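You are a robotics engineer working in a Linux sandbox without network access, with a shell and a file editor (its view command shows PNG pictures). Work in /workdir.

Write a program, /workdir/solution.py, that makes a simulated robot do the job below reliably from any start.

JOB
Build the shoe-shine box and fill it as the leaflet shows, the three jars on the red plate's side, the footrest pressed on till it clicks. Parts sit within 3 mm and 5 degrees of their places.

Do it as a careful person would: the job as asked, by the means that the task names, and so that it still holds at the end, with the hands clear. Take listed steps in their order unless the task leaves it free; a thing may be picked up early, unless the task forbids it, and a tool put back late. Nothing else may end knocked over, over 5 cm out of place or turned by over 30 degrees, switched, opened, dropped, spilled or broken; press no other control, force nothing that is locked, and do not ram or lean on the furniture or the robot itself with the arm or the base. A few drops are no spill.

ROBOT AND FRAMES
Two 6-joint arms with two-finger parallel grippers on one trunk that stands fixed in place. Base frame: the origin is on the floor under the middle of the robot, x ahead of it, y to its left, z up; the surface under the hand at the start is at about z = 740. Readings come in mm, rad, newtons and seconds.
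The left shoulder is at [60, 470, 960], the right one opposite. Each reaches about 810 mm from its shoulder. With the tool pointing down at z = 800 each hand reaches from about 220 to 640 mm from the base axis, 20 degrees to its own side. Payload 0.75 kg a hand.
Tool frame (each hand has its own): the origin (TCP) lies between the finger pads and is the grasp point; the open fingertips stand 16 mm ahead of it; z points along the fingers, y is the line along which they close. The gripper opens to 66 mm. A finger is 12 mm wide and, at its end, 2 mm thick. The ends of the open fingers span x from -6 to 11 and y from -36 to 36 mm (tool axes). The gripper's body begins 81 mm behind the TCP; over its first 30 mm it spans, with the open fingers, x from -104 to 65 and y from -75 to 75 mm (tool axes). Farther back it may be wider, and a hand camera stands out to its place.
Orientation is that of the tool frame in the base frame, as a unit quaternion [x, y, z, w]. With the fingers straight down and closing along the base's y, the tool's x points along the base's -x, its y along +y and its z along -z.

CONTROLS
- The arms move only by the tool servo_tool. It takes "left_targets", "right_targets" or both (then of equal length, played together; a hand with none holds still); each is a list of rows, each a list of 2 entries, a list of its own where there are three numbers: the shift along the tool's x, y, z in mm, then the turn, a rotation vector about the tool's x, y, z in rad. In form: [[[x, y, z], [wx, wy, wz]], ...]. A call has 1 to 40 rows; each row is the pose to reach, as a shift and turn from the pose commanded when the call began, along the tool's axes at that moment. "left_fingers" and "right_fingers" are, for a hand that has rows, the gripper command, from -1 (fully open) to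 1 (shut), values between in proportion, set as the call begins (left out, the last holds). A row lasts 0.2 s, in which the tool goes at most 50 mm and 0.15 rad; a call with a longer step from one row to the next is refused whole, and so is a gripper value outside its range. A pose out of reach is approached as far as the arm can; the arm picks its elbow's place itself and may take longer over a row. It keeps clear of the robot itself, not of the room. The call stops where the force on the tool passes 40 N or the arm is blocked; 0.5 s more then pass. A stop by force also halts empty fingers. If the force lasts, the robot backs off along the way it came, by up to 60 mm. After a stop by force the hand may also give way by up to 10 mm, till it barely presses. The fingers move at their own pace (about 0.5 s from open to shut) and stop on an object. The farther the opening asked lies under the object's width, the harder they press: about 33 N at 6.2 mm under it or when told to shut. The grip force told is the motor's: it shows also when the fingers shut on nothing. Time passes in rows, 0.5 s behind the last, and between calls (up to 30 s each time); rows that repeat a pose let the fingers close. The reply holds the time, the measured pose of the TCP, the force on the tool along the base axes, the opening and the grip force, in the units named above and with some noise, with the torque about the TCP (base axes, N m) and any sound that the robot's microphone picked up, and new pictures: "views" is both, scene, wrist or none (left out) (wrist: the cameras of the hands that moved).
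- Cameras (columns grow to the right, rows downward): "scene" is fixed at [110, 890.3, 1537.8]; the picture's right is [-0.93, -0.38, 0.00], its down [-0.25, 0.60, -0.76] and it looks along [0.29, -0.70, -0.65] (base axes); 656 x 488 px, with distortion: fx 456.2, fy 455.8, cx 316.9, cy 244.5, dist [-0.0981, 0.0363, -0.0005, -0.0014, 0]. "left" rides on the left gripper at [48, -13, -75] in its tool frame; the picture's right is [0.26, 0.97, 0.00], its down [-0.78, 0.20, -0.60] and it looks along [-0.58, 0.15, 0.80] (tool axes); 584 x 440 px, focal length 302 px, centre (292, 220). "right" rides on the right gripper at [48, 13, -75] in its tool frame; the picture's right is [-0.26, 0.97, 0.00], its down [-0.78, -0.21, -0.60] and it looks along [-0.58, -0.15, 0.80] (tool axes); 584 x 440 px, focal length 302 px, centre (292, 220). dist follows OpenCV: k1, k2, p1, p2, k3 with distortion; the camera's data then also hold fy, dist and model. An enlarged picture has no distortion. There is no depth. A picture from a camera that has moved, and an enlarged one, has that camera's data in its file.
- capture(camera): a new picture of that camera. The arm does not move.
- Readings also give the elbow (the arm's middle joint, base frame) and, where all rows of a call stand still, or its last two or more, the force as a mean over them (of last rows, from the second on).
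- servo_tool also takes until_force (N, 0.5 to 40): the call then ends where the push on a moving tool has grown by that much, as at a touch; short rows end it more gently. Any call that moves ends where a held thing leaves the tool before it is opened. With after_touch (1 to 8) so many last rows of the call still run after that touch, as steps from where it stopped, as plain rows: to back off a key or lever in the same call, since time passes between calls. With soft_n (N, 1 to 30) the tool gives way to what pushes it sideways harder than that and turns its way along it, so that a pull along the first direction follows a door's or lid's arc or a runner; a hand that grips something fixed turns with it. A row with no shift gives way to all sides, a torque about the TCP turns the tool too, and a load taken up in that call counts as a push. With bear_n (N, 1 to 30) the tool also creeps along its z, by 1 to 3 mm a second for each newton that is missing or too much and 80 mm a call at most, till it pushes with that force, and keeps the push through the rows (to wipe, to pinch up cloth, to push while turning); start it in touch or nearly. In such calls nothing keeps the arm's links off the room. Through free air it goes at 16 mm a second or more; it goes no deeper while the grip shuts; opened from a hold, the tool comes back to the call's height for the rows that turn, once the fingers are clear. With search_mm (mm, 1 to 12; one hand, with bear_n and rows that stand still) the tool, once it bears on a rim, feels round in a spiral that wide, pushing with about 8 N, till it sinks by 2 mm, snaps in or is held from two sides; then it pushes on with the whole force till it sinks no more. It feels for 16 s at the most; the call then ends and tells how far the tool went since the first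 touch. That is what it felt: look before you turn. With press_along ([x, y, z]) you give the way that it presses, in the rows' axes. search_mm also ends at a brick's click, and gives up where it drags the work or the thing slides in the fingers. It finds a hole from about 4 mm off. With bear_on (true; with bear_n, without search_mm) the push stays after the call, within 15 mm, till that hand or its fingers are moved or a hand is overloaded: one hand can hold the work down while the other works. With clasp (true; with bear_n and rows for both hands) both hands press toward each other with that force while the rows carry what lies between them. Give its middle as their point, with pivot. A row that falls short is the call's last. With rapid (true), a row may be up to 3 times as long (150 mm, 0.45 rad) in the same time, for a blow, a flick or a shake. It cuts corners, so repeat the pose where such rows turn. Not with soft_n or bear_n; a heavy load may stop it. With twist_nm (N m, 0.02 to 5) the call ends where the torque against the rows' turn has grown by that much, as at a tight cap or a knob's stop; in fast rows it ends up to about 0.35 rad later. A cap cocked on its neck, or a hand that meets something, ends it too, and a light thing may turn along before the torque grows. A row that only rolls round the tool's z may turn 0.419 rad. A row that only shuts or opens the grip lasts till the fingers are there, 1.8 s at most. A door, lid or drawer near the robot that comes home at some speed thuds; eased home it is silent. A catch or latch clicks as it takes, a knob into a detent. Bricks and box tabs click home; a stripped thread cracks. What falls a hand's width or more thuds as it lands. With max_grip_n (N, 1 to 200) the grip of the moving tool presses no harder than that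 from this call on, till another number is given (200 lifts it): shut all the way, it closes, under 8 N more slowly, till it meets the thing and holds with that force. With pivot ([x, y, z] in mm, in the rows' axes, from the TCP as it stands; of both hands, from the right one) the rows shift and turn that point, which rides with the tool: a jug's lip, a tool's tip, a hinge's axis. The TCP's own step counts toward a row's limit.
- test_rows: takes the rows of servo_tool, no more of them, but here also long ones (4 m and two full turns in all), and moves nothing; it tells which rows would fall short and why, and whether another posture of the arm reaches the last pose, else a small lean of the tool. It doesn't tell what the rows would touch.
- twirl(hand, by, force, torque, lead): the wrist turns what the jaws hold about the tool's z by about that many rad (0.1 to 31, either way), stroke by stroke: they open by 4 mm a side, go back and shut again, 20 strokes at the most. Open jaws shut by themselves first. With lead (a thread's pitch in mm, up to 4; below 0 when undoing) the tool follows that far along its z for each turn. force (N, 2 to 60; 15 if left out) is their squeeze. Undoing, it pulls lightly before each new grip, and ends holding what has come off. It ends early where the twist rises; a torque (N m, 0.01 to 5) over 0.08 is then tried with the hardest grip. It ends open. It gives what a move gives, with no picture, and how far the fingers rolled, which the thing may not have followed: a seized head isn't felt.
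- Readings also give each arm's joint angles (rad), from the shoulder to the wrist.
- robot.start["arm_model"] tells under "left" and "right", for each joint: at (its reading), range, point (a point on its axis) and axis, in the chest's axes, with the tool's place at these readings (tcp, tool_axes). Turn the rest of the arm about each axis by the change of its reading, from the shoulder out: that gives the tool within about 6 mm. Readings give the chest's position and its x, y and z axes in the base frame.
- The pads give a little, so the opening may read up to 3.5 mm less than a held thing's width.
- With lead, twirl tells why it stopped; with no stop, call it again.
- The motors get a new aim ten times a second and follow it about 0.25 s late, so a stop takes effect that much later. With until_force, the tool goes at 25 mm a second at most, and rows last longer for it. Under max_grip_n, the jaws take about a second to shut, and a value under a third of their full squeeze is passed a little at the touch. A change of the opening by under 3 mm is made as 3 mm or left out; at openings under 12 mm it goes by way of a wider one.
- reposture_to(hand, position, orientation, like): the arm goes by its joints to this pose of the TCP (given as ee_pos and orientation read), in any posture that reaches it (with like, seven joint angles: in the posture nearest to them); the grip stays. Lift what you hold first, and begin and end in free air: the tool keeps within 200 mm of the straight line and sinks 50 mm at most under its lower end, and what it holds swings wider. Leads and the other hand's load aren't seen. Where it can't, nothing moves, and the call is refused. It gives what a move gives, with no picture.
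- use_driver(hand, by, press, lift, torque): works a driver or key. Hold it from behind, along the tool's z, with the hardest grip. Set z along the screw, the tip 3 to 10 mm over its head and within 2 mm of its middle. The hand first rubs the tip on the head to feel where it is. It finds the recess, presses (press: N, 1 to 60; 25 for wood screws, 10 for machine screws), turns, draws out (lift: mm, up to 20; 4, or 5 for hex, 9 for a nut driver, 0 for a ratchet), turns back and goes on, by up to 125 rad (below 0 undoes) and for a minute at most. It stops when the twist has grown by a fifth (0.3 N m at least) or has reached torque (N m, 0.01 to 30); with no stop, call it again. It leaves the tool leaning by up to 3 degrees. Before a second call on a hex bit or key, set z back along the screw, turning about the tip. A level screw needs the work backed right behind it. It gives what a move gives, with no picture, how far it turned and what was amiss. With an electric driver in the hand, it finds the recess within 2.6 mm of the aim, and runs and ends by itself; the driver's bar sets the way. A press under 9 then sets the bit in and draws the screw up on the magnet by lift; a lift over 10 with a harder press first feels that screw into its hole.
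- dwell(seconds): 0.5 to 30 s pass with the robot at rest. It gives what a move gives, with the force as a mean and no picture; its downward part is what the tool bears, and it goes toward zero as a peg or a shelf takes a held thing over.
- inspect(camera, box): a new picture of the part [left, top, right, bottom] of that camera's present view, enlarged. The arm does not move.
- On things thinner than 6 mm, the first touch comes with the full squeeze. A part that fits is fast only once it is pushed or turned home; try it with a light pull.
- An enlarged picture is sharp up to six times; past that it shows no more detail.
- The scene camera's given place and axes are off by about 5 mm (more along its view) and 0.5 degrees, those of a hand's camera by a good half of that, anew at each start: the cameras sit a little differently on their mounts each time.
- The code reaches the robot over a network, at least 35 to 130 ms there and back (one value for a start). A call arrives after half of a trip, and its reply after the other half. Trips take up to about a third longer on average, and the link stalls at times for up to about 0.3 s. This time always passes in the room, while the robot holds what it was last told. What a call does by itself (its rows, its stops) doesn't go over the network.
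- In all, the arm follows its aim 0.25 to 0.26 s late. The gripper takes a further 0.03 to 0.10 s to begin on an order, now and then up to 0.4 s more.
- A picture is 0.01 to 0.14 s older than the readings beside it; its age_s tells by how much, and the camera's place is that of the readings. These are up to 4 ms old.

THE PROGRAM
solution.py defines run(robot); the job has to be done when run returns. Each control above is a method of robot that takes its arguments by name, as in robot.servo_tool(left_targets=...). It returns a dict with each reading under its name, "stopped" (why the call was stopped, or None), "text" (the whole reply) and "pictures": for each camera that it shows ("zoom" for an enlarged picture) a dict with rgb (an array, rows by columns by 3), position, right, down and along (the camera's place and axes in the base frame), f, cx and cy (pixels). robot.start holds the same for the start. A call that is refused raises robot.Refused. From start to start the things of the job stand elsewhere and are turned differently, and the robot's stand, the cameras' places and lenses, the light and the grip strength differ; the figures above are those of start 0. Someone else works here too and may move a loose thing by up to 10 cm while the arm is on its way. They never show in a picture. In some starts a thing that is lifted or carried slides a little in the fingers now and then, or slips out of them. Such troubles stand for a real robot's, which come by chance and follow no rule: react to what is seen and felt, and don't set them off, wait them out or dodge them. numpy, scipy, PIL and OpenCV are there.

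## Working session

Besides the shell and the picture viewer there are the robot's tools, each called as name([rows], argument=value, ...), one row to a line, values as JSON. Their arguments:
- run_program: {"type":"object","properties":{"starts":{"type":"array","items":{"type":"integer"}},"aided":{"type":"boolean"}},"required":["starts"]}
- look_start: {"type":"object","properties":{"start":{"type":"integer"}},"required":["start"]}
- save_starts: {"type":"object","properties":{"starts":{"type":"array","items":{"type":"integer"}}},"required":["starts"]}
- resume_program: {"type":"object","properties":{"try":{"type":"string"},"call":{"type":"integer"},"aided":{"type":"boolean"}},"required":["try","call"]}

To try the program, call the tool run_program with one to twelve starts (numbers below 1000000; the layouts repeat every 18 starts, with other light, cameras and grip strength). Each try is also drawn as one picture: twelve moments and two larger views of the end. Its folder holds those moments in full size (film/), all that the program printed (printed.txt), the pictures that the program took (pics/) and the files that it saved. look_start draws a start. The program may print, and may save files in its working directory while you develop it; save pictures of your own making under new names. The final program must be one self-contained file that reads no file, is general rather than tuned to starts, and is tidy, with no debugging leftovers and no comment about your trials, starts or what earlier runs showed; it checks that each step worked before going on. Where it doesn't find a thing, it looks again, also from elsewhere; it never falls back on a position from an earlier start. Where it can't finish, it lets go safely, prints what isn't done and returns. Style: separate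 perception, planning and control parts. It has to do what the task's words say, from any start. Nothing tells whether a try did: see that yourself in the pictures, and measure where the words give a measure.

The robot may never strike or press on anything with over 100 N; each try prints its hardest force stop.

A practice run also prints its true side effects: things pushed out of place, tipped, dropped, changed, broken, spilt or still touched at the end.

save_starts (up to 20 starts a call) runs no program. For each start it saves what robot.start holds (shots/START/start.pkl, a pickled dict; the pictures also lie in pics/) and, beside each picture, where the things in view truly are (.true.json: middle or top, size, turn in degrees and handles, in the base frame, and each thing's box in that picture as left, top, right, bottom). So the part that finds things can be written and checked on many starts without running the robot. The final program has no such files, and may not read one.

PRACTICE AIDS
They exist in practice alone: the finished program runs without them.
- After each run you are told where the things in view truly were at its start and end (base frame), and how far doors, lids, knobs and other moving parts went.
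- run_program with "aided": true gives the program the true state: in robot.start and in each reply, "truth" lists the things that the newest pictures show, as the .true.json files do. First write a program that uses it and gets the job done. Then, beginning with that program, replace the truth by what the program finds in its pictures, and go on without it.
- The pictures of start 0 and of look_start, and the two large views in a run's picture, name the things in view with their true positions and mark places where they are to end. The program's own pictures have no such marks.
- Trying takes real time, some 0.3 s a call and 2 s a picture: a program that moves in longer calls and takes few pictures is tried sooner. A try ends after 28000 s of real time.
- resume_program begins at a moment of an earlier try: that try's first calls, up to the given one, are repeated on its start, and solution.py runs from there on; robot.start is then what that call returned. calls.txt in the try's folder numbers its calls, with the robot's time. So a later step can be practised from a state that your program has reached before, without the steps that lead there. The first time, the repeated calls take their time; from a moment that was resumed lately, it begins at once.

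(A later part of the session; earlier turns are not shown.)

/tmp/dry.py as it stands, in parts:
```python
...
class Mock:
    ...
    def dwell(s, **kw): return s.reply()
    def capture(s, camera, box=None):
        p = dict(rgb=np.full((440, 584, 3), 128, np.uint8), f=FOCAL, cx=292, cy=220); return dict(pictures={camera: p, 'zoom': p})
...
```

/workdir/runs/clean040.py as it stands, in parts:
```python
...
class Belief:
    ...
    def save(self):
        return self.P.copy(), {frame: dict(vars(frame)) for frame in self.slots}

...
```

```bash
cd /workdir; cat src/j_control.py; sed -n 1,100p src/i_transfer.py
```

```text
# ======================================================================================
# Control: the arms
# ======================================================================================

class Setback(Exception):
    """A step did not work; it may work when it is tried again."""


class Lost(Setback):
    """A thing is not where it was taken to be."""

    def __init__(self, body):
        super().__init__(f"the {body.kind.name} is not where it was")
        self.body = body


class Arm:
    """One arm, steered by its joints so that their sag and friction can be allowed for.

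    With its elbow at less than STRETCHED rad, it takes longer to come to rest.
    """

    STEP, TURN, STRETCHED = 45.0, 0.14, 0.65
    STIFFNESS = vec(43, 265, 227, 10, 37, 10.4) * 1e3

    def __init__(self, rig, side):
        self.rig, self.side = rig, side
        self.tool = Linkage(side)
        self.camera = Camera(CAMERA_MOUNT[side], self.tool)
        self.fingers = {sign: Body(FINGER[sign], parent=self.tool) for sign in (-1, 1)}
        self.links = {1: Body(UPPER_LINK), 2: Body(LOWER_LINK)}
        self.bodies = [*self.fingers.values(), Body(PALM, parent=self.tool), *self.links.values()]
        rig.belief.add(self.tool, Linkage.SPREAD)
        rig.belief.add(self.camera, spread(2.3, 2.3, 2.3, 0.18, 0.18, 0.18))
        self.aim, self.command, self.reply, self.heading = None, None, None, np.ones(6)
        self.trim = {1: np.zeros(6), -1: np.zeros(6)}
        self.gap, self.force, self.held, self.shut = FULL_GAP, np.zeros(3), None, False

    @property
    def q(self):
        return self.tool.q

    @property
    def grasp(self):
        """How the hand holds its thing now."""
        return Grasp(inverse(self.held.T), self.gap)

    def off(self, T):
        """How far the tool is from the place of a pose."""
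        return norm((self.tool.T - T)[:3, 3])

    def note(self, reply):
        side = self.side
        q = np.delete(reply[side + "_joint angles"], 2)
        T = pose(Rotation.from_quat(reply[side + "_orientation"]).as_matrix(), reply[side + "_ee_pos"])
        weight = 1 / vec(0.12, 0.12, 0.12, 1e-3, 1e-3, 1e-3)
        J = adjoint(inverse(T)) @ joint_motions(side, q) * weight[:, None]
        miss = untwist(inverse(tool_pose(side, q)) @ T) * weight
        self.tool.note(q + np.linalg.solve(J.T @ J + np.eye(6) / 4e-4 ** 2, J.T @ miss), self.rig.belief)
        self.gap, self.force = reply[side + "_finger_gap"], vec(*reply[side + "_ft_force"])
        for sign, finger in self.fingers.items():
            finger.T = shift(y=sign * self.gap / 2)
        frames = joint_frames(side, self.q + self.tool.offsets(self.q))
        for k, link in self.links.items():
            link.T = frames[k]

    def lag(self, q, heading):
        """How far each joint's aim has to lead it while it moves that way."""
        load = weight_torques(q)[1]
        middle = vec(0, -3.8 - 3 * load, -6.5, 0, -0.9, 0)
        half = vec(2.5, 10.8 + 1.3 * load, 6.5, 2.6, 3.4, 2.0)
        return 1e-3 * (middle + heading * half) + ((1 + heading) * self.trim[1] + (1 - heading) * self.trim[-1]) / 2

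    def take_over(self):
        """Sets the robot's aim anew, after it has dropped the last one."""
        self.aim = self.q + self.lag(self.q, 0 * self.heading)
        T = tool_pose(self.side, self.aim)
        self.command = pose(T[:3, :3], T[:3, 3].round(1))
        try:
            self.rig.call("reposture_to", hand=self.side, position=self.command[:3, 3].tolist(),
                          orientation=Rotation.from_matrix(T[:3, :3]).as_quat().tolist(),
                          like=np.insert(self.aim, 2, 0).tolist())
        except self.rig.robot.Refused:
            self.aim = self.q.copy()
            self.command = tool_pose(self.side, self.q)

    def send(self, aims, hold=1, **options):
        """Plays joint aims as rows; tells whether the arm went through all of them."""
        rows, last = [], self.aim
        for aim in aims:
            way = tool_pose(self.side, np.linspace(last, aim, 9))
            steps = np.array([untwist(T) for T in inverse(way[:-1]) @ way[1:]])
            count = int(8 * max(norm(steps[:, :3], 1).max() / self.STEP, norm(steps[:, 3:], 1).max() / self.TURN)) + 1
            rows += list(np.linspace(last, aim, count + 1)[1:])
            last = aim
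        rows += [last] * (hold + 2 * (last[2] < self.STRETCHED))
        for first in range(0, len(rows), 40):
            batch = np.array(rows[first:first + 40])
            steps = np.array([untwist(T) for T in inverse(self.command) @ tool_pose(self.side, batch)])
            steps = np.c_[steps[:, :3].round(1), steps[:, 3:].round(4)]
            options[self.side + "_targets"] = steps.reshape(-1, 2, 3).tolist()
            self.reply = self.rig.call("servo_tool", **options)
            self.aim, self.command = batch[-1], self.command @ twist(steps[-1])
            cut_short = self.reply["stopped"] or any("out of reach" in key for key in self.reply)
            if cut_short:
                self.take_over()
            for arm in self.rig.arms:
                if arm.held is not None and arm.gap < 2:
                    raise Lost(arm.held)
            if cut_short:
                return False
        return True

    def follow(self, path, free=True, hold=1, **options):
        """Moves through postures. After a `free` move, one that touched nothing, it learns the lags."""
        if self.aim is None:
            self.take_over()
        start, aims = self.q, []
        turning, aim = start.copy(), start + self.lag(start, self.heading)
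        aim = self.aim.clip(aim - 0.02, aim + 0.02)
        for q in path:
            moves = (q - turning) * self.heading
            reverses = moves < -3e-4
            self.heading = np.where(reverses, -self.heading, self.heading)
            if reverses.any():
                aims.append(np.where(reverses, turning + 0.7 * self.lag(turning, self.heading)
                                     + 0.3 * self.lag(turning, 0 * self.heading), aim))
            active = np.abs(moves) > 3e-4
            turning = np.where(active, q, turning)
            aim = np.where(active, q + self.lag(q, self.heading), aim)
            aims.append(aim)
        if not self.send(aims, hold, **options):
            return False
        if free:
            miss = (self.aim - self.q - self.lag(self.q, self.heading)).clip(-0.008, 0.008)
            gain = np.where(np.abs(self.q - start) > 1.5e-3, 0.3, 0.0)
            for way, trim in self.trim.items():
                trim += miss * gain * np.where(self.heading == way, 1.0, 0.2)
        return True

    def glide(self, *poses, step=8.0, **options):
        """Moves the tool in straight lines through some poses, as far as the joints allow."""
        path, last = [], self.tool.T
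        for T in poses:
            way = untwist(inverse(last) @ T)
            count = int(max(norm(way[:3]), 100 * norm(way[3:])) / step) + 1
            path += [last @ twist(way * share) for share in np.arange(1, count + 1) / count]
            last = T
        path = self.tool.readings_for(np.array(path))
        within = np.logical_and.accumulate(joint_room(path) > min(joint_room(self.q), 0) - 0.025)
        return self.follow(path[within], **options) and within.all()

    def reach(self, T, within, tries=3, **options):
        """Glides gently to a pose, and again while it is farther off than that; tells whether it stayed unhindered."""
        return all(self.off(T) < within or self.glide(T, step=3, **options) for _ in range(tries))

    def push(self, point, force):
        """Bears with a force on what the hand touches at a point; tells whether the robot went along."""
        J = joint_motions(self.side, self.q + self.tool.offsets(self.q))
        torques = J.T @ np.r_[force, np.cross(point, force)]
        aim = self.q + self.lag(self.q, np.tanh(torques / self.STIFFNESS / 0.005)) + torques / self.STIFFNESS
        return self.send(np.linspace(self.aim, aim, 4)[1:], hold=2)

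    def strive(self, T):
        """Moves the aim on by most of what the tool lacks of a pose, so that its push builds up."""
        self.send([self.aim + 0.7 * (self.tool.readings_for(T) - self.q)])

    def relax(self):
        """Takes the aim back to where the arm is, so that it presses on nothing."""
        self.send([self.q + self.lag(self.q, 0 * self.heading)])

    def ease(self):
        """Takes a downward push back so far that the hand just stays down."""
        self.push(self.tool.T[:3, 3], -1.5 * UP)

    def grip(self, gap):
        """Sets the opening; at 0 the fingers shut with their full force."""
        if self.aim is None:
            self.take_over()
        if gap == 0 or self.shut or abs(gap - self.gap) > 1:
            self.shut = gap == 0
            self.send([self.aim], hold=2, **{self.side + "_fingers": round(1 - 2 * min(gap / FULL_GAP, 1), 3)})


class Rig:
    """The robot: its two arms and their cameras."""

    def __init__(self, robot):
        self.robot, self.belief, self.clicked = robot, Belief(), False
        self.arms = [Arm(self, side) for side in SIDES]
        self.note(robot.start)

    def note(self, reply):
        self.clicked |= any(word in str(reply.get("heard")) for word in ("snap", "click"))
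        if "left_ee_pos" in reply:
            for arm in self.arms:
                arm.note(reply)

    def call(self, control, **arguments):
        reply = getattr(self.robot, control)(**arguments)
        self.note(reply)
        return reply

    def other(self, arm):
        return self.arms[arm is self.arms[0]]

    def picture(self, arm, box=None):
        """A picture from a hand's camera, or an enlarged one of the part `box` of its view."""
        if box is None:
            data = self.call("capture", camera=arm.side)["pictures"][arm.side]
        else:
            data = self.call("inspect", camera=arm.side, box=box)["pictures"]["zoom"]
        return Picture(data, arm.camera, [*arm.fingers.values(), *self.other(arm).bodies])


# ======================================================================================
# Planning: by which hands and grasps a thing gets to its goal
# ======================================================================================

REGRASP_COST, HANDOVER_COST = 4.0, 12.0
MEETING_PLACES = ((380, 0, 960), (380, 0, 1030))
STAGE_RISE = 45.0
AHEAD, AT_HAND, AT_LAST, PICKING = (0.08, 1.5), (0.03, 0.0), (0.0, -1.5), (0.0, 1.5)


def stop_costs(arm, places, grasps, rise, space, margins=AHEAD):
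    """For each place and grasp, what it costs to take or leave a thing there: going along the
    fingers with the hand open, and straight up or down by `rise` with it shut. The `margins` are
    the least room that the joints (at the place) and the hand have to keep."""
    reserve, least = margins
    poses = (places[..., None, :, :] @ np.array([g.T for g in grasps]))
    widths, openings = (np.broadcast_to([getattr(g, size) for g in grasps], poses.shape[:-2])
                        for size in ("width", "opening"))
    stations = [(poses, openings), (poses @ shift(z=-BACK_OFF), openings), (shift(z=rise + 10) @ poses, widths),
                (poses @ shift(z=-BACK_OFF / 2), openings), (shift(z=rise / 2) @ poses, widths)]
    ease, room = np.where(poses[..., 2, 2] < -0.25, 1.0, -1.0), np.full(widths.shape, Space.FAR)
    for (T, _), slack in zip(stations, (-reserve, 0.0, 0.0)):
        live = ease > 0
        ease[live] = np.minimum(ease[live], joint_room(arm.tool.readings_for(T[live])) + slack)
    for T, gap in stations:
        live = (ease > 0) & (room > least)
        room[live] = np.minimum(room[live], space.hand(T[live], gap[live]))
    costs = 2 * ramp(ease, 0.27, 0) ** 2 + 2 * ramp(ease, 0.05, 0) + 2 * ramp(room, 7, 1.5) ** 2
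    costs += 2.5 * (1 + poses[..., 2, 2])
    return np.where((ease > 0) & (room > least), costs, np.inf)


def cover_cost(kind, place, space):
    """Nothing, or no end of cost if something stands in the way straight over a thing's place."""
    return np.inf if space.shape(shift(z=vec(52, 64)) @ place, kind.shape, 5).min() < -1.5 else 0.0


def picking_costs(arm, body, grasps, space, daring=0.0):
    """For each of a thing's like turns and each grasp, what it costs to lift it from where it rests."""
    places, margins = body.world() @ pose(rot_z(body.kind.same)), vec(*PICKING) - (0, daring)
    return stop_costs(arm, places, grasps, 30, space, margins) + cover_cost(body.kind, body.world(), space)


def placing_costs(arm, floor, goal, grasps, space, margins=AHEAD):
    """For each grasp, what it costs to put a thing in at its goal, and how it is turned there.

    A round thing may be set down a little tilted, as it rights itself.
    """
    tilts = vec(0, -3.5, 3.5, -7, 7) * RAD if goal.kind.round else vec(0)
    turns = shift(z=23 * np.abs(tilts)) @ pose(rot_z(goal.kind.same))[:, None] @ pose(rot_x(tilts))
    turns = turns.reshape(-1, 4, 4)
    costs = stop_costs(arm, floor @ goal.T @ turns, grasps, goal.rise, space, margins) + 0.3 * turns[:, 2, 3:] ** 2
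    costs += cover_cost(goal.kind, floor @ goal.T, space)
    return costs.min(0) + [g.cost for g in grasps], turns[costs.argmin(0)]


def goal_costs(arms, floor, goals, some):
    """What it would cost to fill some of the goals, each in its turn, with the floor at that pose."""
    built, costs = [Body(FLOOR, floor)], {}
    for goal in goals:
        if goal in some:
            grasps, space = grasps_of(goal.kind), Space(built)
            costs[goal] = min(placing_costs(arm, floor, goal, grasps, space)[0].min() for arm in arms)
        built.append(Body(goal.kind, floor @ goal.T))
    return costs


def floor_draws(scene):
    """Ways to draw the floor nearer, the least trouble first: that trouble, the offset and the things in the way."""
    draws = []
    for length, bearing in itertools.product((25, 44, 65), vec(0, -30, 30, -60, 60) * RAD):
        offset = -length * vec(np.cos(bearing), np.sin(bearing))
        there = shift(*offset) @ scene.floor.world()[None]
        near = [body for body in scene.things if body is not scene.floor
                and Space([body], ()).shape(there, FLOOR.shape, 8)[0] < (27 if body.kind in (RAIL, *BOARDS) else 12)]
        if all(body.kind in NEEDED and body.kind not in BOARDS for body in near):
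            draws.append((length / 40 + 4 * (length > 50) + 0.7 * len(near), offset, near))
    return sorted(draws, key=lambda draw: draw[0])


def places_before(planner, body, offset):
    """Where a thing can wait while the floor is drawn by an offset."""
    along, floor = shift(*offset) @ body.world(), planner.scene.floor.world()
    if body.kind is RAIL and along[0, 3] > 268:
        return [along]
    return planner.free_places(body, [Body(FLOOR, shift(*offset * times) @ floor) for times in (1, 2)])


def floor_move(planner, goals):
    """How far to draw the floor so that all goals are in reach, and which things are in its way."""
    def trouble(costs):
        return sum(np.clip(cost - 2.2, 0, 10) for cost in costs.values())

    arms, floor = planner.rig.arms, planner.scene.floor.world()
    costs = goal_costs(arms, floor, goals, goals)
    hard = [goal for goal in goals if costs[goal] > 2.2]
    options = [(trouble(costs) - 2.5, vec(0, 0), [])]
    for effort, offset, near in floor_draws(planner.scene):
```

```bash
cd /workdir; cat > solution.py <<'E'
def run(robot):
    print(robot.start["text"][:1500])
    for camera in ("scene", "left"):
        robot.capture(camera=camera)
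    print(robot.dwell(seconds=2)["text"][:300])
    robot.capture(camera="scene")
E
```

```text
(no output)
```

resume_program(try="040_start149", call=765)

```text
start 149: the program ran to its end; ended at 1480 s after 4 calls; force stops 0; side effects: wj dauber on the floor; picture: runs/041_start149/film.png
truly, at the start (base frame, mm): box floor middle [476.0, 136.0, 750.0], turned -88.0 degrees; long green panel middle [487.0, 530.0, 769.0], turned 0.0 degrees; short green panel middle [487.0, 450.0, 769.0], turned 0.0 degrees; slotted divider middle [487.0, 370.0, 769.0], turned 0.0 degrees; brown rail middle [308.0, 358.0, 746.0], turned -19.0 degrees; long green panel middle [487.0, 490.0, 769.0], turned 0.0 degrees; short green panel middle [487.0, 410.0, 769.0], turned 0.0 degrees; slotted divider middle [487.0, 330.0, 769.0], turned 0.0 degrees; brown rail middle [321.0, 97.0, 746.0], turned 9.0 degrees; handle board middle [486.0, 570.0, 813.0], turned 0.0 degrees; corner post middle [571.0, -307.0, 775.0], turned 168.0 degrees; corner post middle [451.0, -234.0, 775.0], turned -87.0 degrees; corner post middle [455.0, -66.0, 775.0], turned -47.0 degrees; corner post middle [590.0, -379.0, 775.0], turned -58.0 degrees; black cream jar middle [770.0, -304.0, 771.0], turned -119.0 degrees; brown cream jar middle [639.0, -145.0, 771.0], turned 168.0 degrees
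truly, at the end (base frame, mm): box floor middle [476.0, 136.0, 750.0], turned -88.0 degrees; long green panel middle [554.0, 140.0, 783.0], turned 92.0 degrees; short green panel middle [471.0, 261.0, 783.0], turned -177.0 degrees; slotted divider middle [477.0, 96.0, 783.0], turned -177.0 degrees; brown rail middle [481.0, 11.0, 812.0], turned -87.0 degrees; long green panel middle [398.0, 133.0, 783.0], turned -88.0 degrees; short green panel middle [481.0, 11.0, 783.0], turned 3.0 degrees; slotted divider middle [474.0, 176.0, 783.0], turned 3.0 degrees; brown rail middle [470.0, 261.0, 812.0], turned -87.0 degrees; handle board middle [476.0, 136.0, 828.0], turned 92.0 degrees; corner post middle [559.0, 14.0, 783.0], turned 92.0 degrees; corner post middle [549.0, 265.0, 783.0], turned -179.0 degrees; corner post middle [393.0, 257.0, 783.0], turned -88.0 degrees; corner post middle [403.0, 8.0, 783.0], turned 3.0 degrees; black cream jar middle [434.0, 214.0, 791.0], turned -11.0 degrees; brown cream jar middle [436.0, 134.0, 791.0], turned 153.0 degrees
t: 1477.3
left_ee_pos: [417.8, 71.9, 998.4]
left_orientation: [-0.027, 0.995, -0.036, 0.085]
left_ft_force: [-1.8, 0.7, -0.6]
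left_wrist_torque: [-0.06, 0.01, 0.0]
left_finger_gap: 0.0
left_grasp_force: 19.8
left_joint angles: [0.871, 0.531, 0.0, 1.019, -0.089, 1.431, 0.93]
left_elbow: [191.1, 314.1, 1189.0]
right_ee_pos: [327.3, -451.1, 1028.3]
right_orientation: [0.005, 1.0, 0.001, -0.002]
right_ft_force: [-1.6, -0.1, -0.7]
right_wrist_torque: [0.06, -0.14, 0.03]
right_finger_gap: 42.3
right_grasp_force: 0.0
right_joint angles: [0.07, -0.291, 0.0, 1.984, 0.002, 1.452, 0.079]
right_elbow: [31.0, -471.7, 1264.1]
left joints allow a turn about the tool's z of: [3.84, -2.094]
chest position: [0.0, -0.1, 960.0]
chest axes: [[1.0, 0.0, 0.0], [0.0, 1.0, 0.0], [0.0, 0.0, 1.0]]
stopped in row 5 (left hand): the held thing left the tool; the commanded pose is now the measured one
t: 1480.2
left_ee_pos: [417.8, 71.7, 998.6]
left_orientation: [-0.027, 0.995, -0.036, 0.086]
left_ft_force: [-1.3, 1.4, -1.1]
left_mean force: [-0.99, 1.37, -0.88]
left_wrist_torque: [-0.07, 0.02, -0.01]
left_finger_gap: 0.0
left_grasp_force: 20.3
left_joint angles: [0.873, 0.531, 0.0, 1.019, -0.089
```

```bash
cd /workdir; cp runs/clean040.py solution.py; ls runs | tail -12
```

```text
040_start157
040_start159
040_start160
040_start161
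041_start149
clean039.py
clean040.py
scenes
sol026.py
sol034.py
sol036.py
sol039.py
```

```bash
cd /workdir; cmp solution.py runs/040_start161/solution.py && echo "solution.py = tested file"; for s in 147 148 149 150 151 153 154 156 157 159 160 161; do echo -n "$s: "; grep reposture runs/040_start$s/calls.txt | awk '{printf "%s(%ss) ",$1,$2}'; echo; done
python3 - <<'E'
from PIL import Image, ImageDraw
import glob,os
rows=[]
for s in [147,148,149,150,151,153,154,156,157,159,160,161]:
    calls=[l.split() for l in open(f'/workdir/runs/040_start{s}/calls.txt') if l[0].isdigit()]
    pics=sorted(glob.glob(f'/workdir/runs/040_start{s}/pics/*.png'),key=lambda f:int(os.path.basename(f).split('_')[0]))[3:]
    k=0;n=0
    for c in calls:
        if c[3] in('capture','inspect'): k+=1
        if c[3]=='reposture_to':
            n+=1
            if n>2: rows.append((s,c[0],pics[max(k-2,0):k+2]))
print([(r[0],r[1]) for r in rows])
W,H=292,220
if rows:
    im=Image.new('RGB',(4*W,H*len(rows)))
    for j,(s,c,ps) in enumerate(rows):
        for i,f in enumerate(ps):
            p=Image.open(f).convert('RGB').resize((W,H))
            ImageDraw.Draw(p).text((5,5),f"{s} call {c} {os.path.basename(f)}",fill=(255,255,0))
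            im.paste(p,(i*W,j*H))
    im.save('/tmp/m4.png')
E
```

```text
solution.py = tested file
147: 1(0.8s) 3(3.4s) 
148: 1(0.9s) 3(3.4s) 300(526.3s) 1106(2034.7s) 
149: 1(0.9s) 3(4.6s) 766(1478.2s) 
150: 1(0.9s) 3(3.8s) 
151: 1(0.9s) 3(3.6s) 773(1343.2s) 
153: 1(0.9s) 3(4.3s) 
154: 1(0.9s) 3(3.6s) 793(1417.5s) 1055(1999.9s) 
156: 1(0.9s) 3(4.3s) 
157: 1(0.9s) 3(3.7s) 
159: 1(0.9s) 3(3.9s) 
160: 1(0.9s) 3(4.4s) 340(642.2s) 
161: 1(0.9s) 3(4.0s) 
[(148, '300'), (148, '1106'), (149, '766'), (151, '773'), (154, '793'), (154, '1055'), (160, '340')]
```

View /tmp/m4.png

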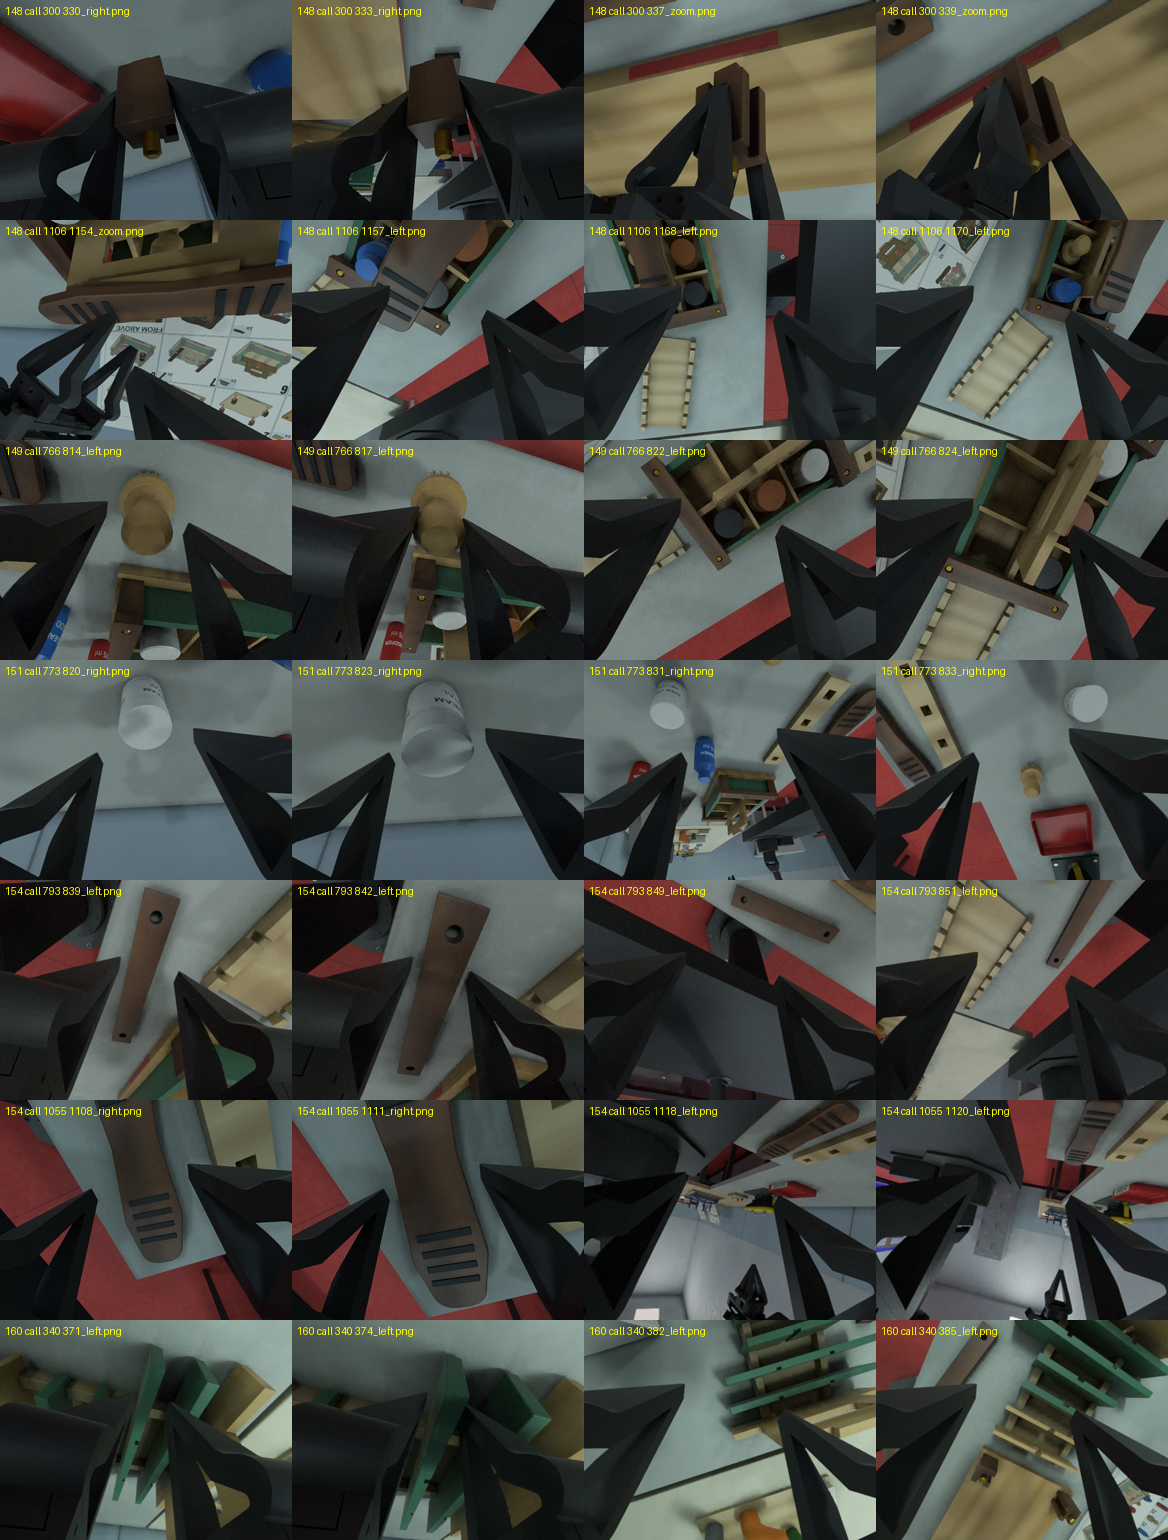

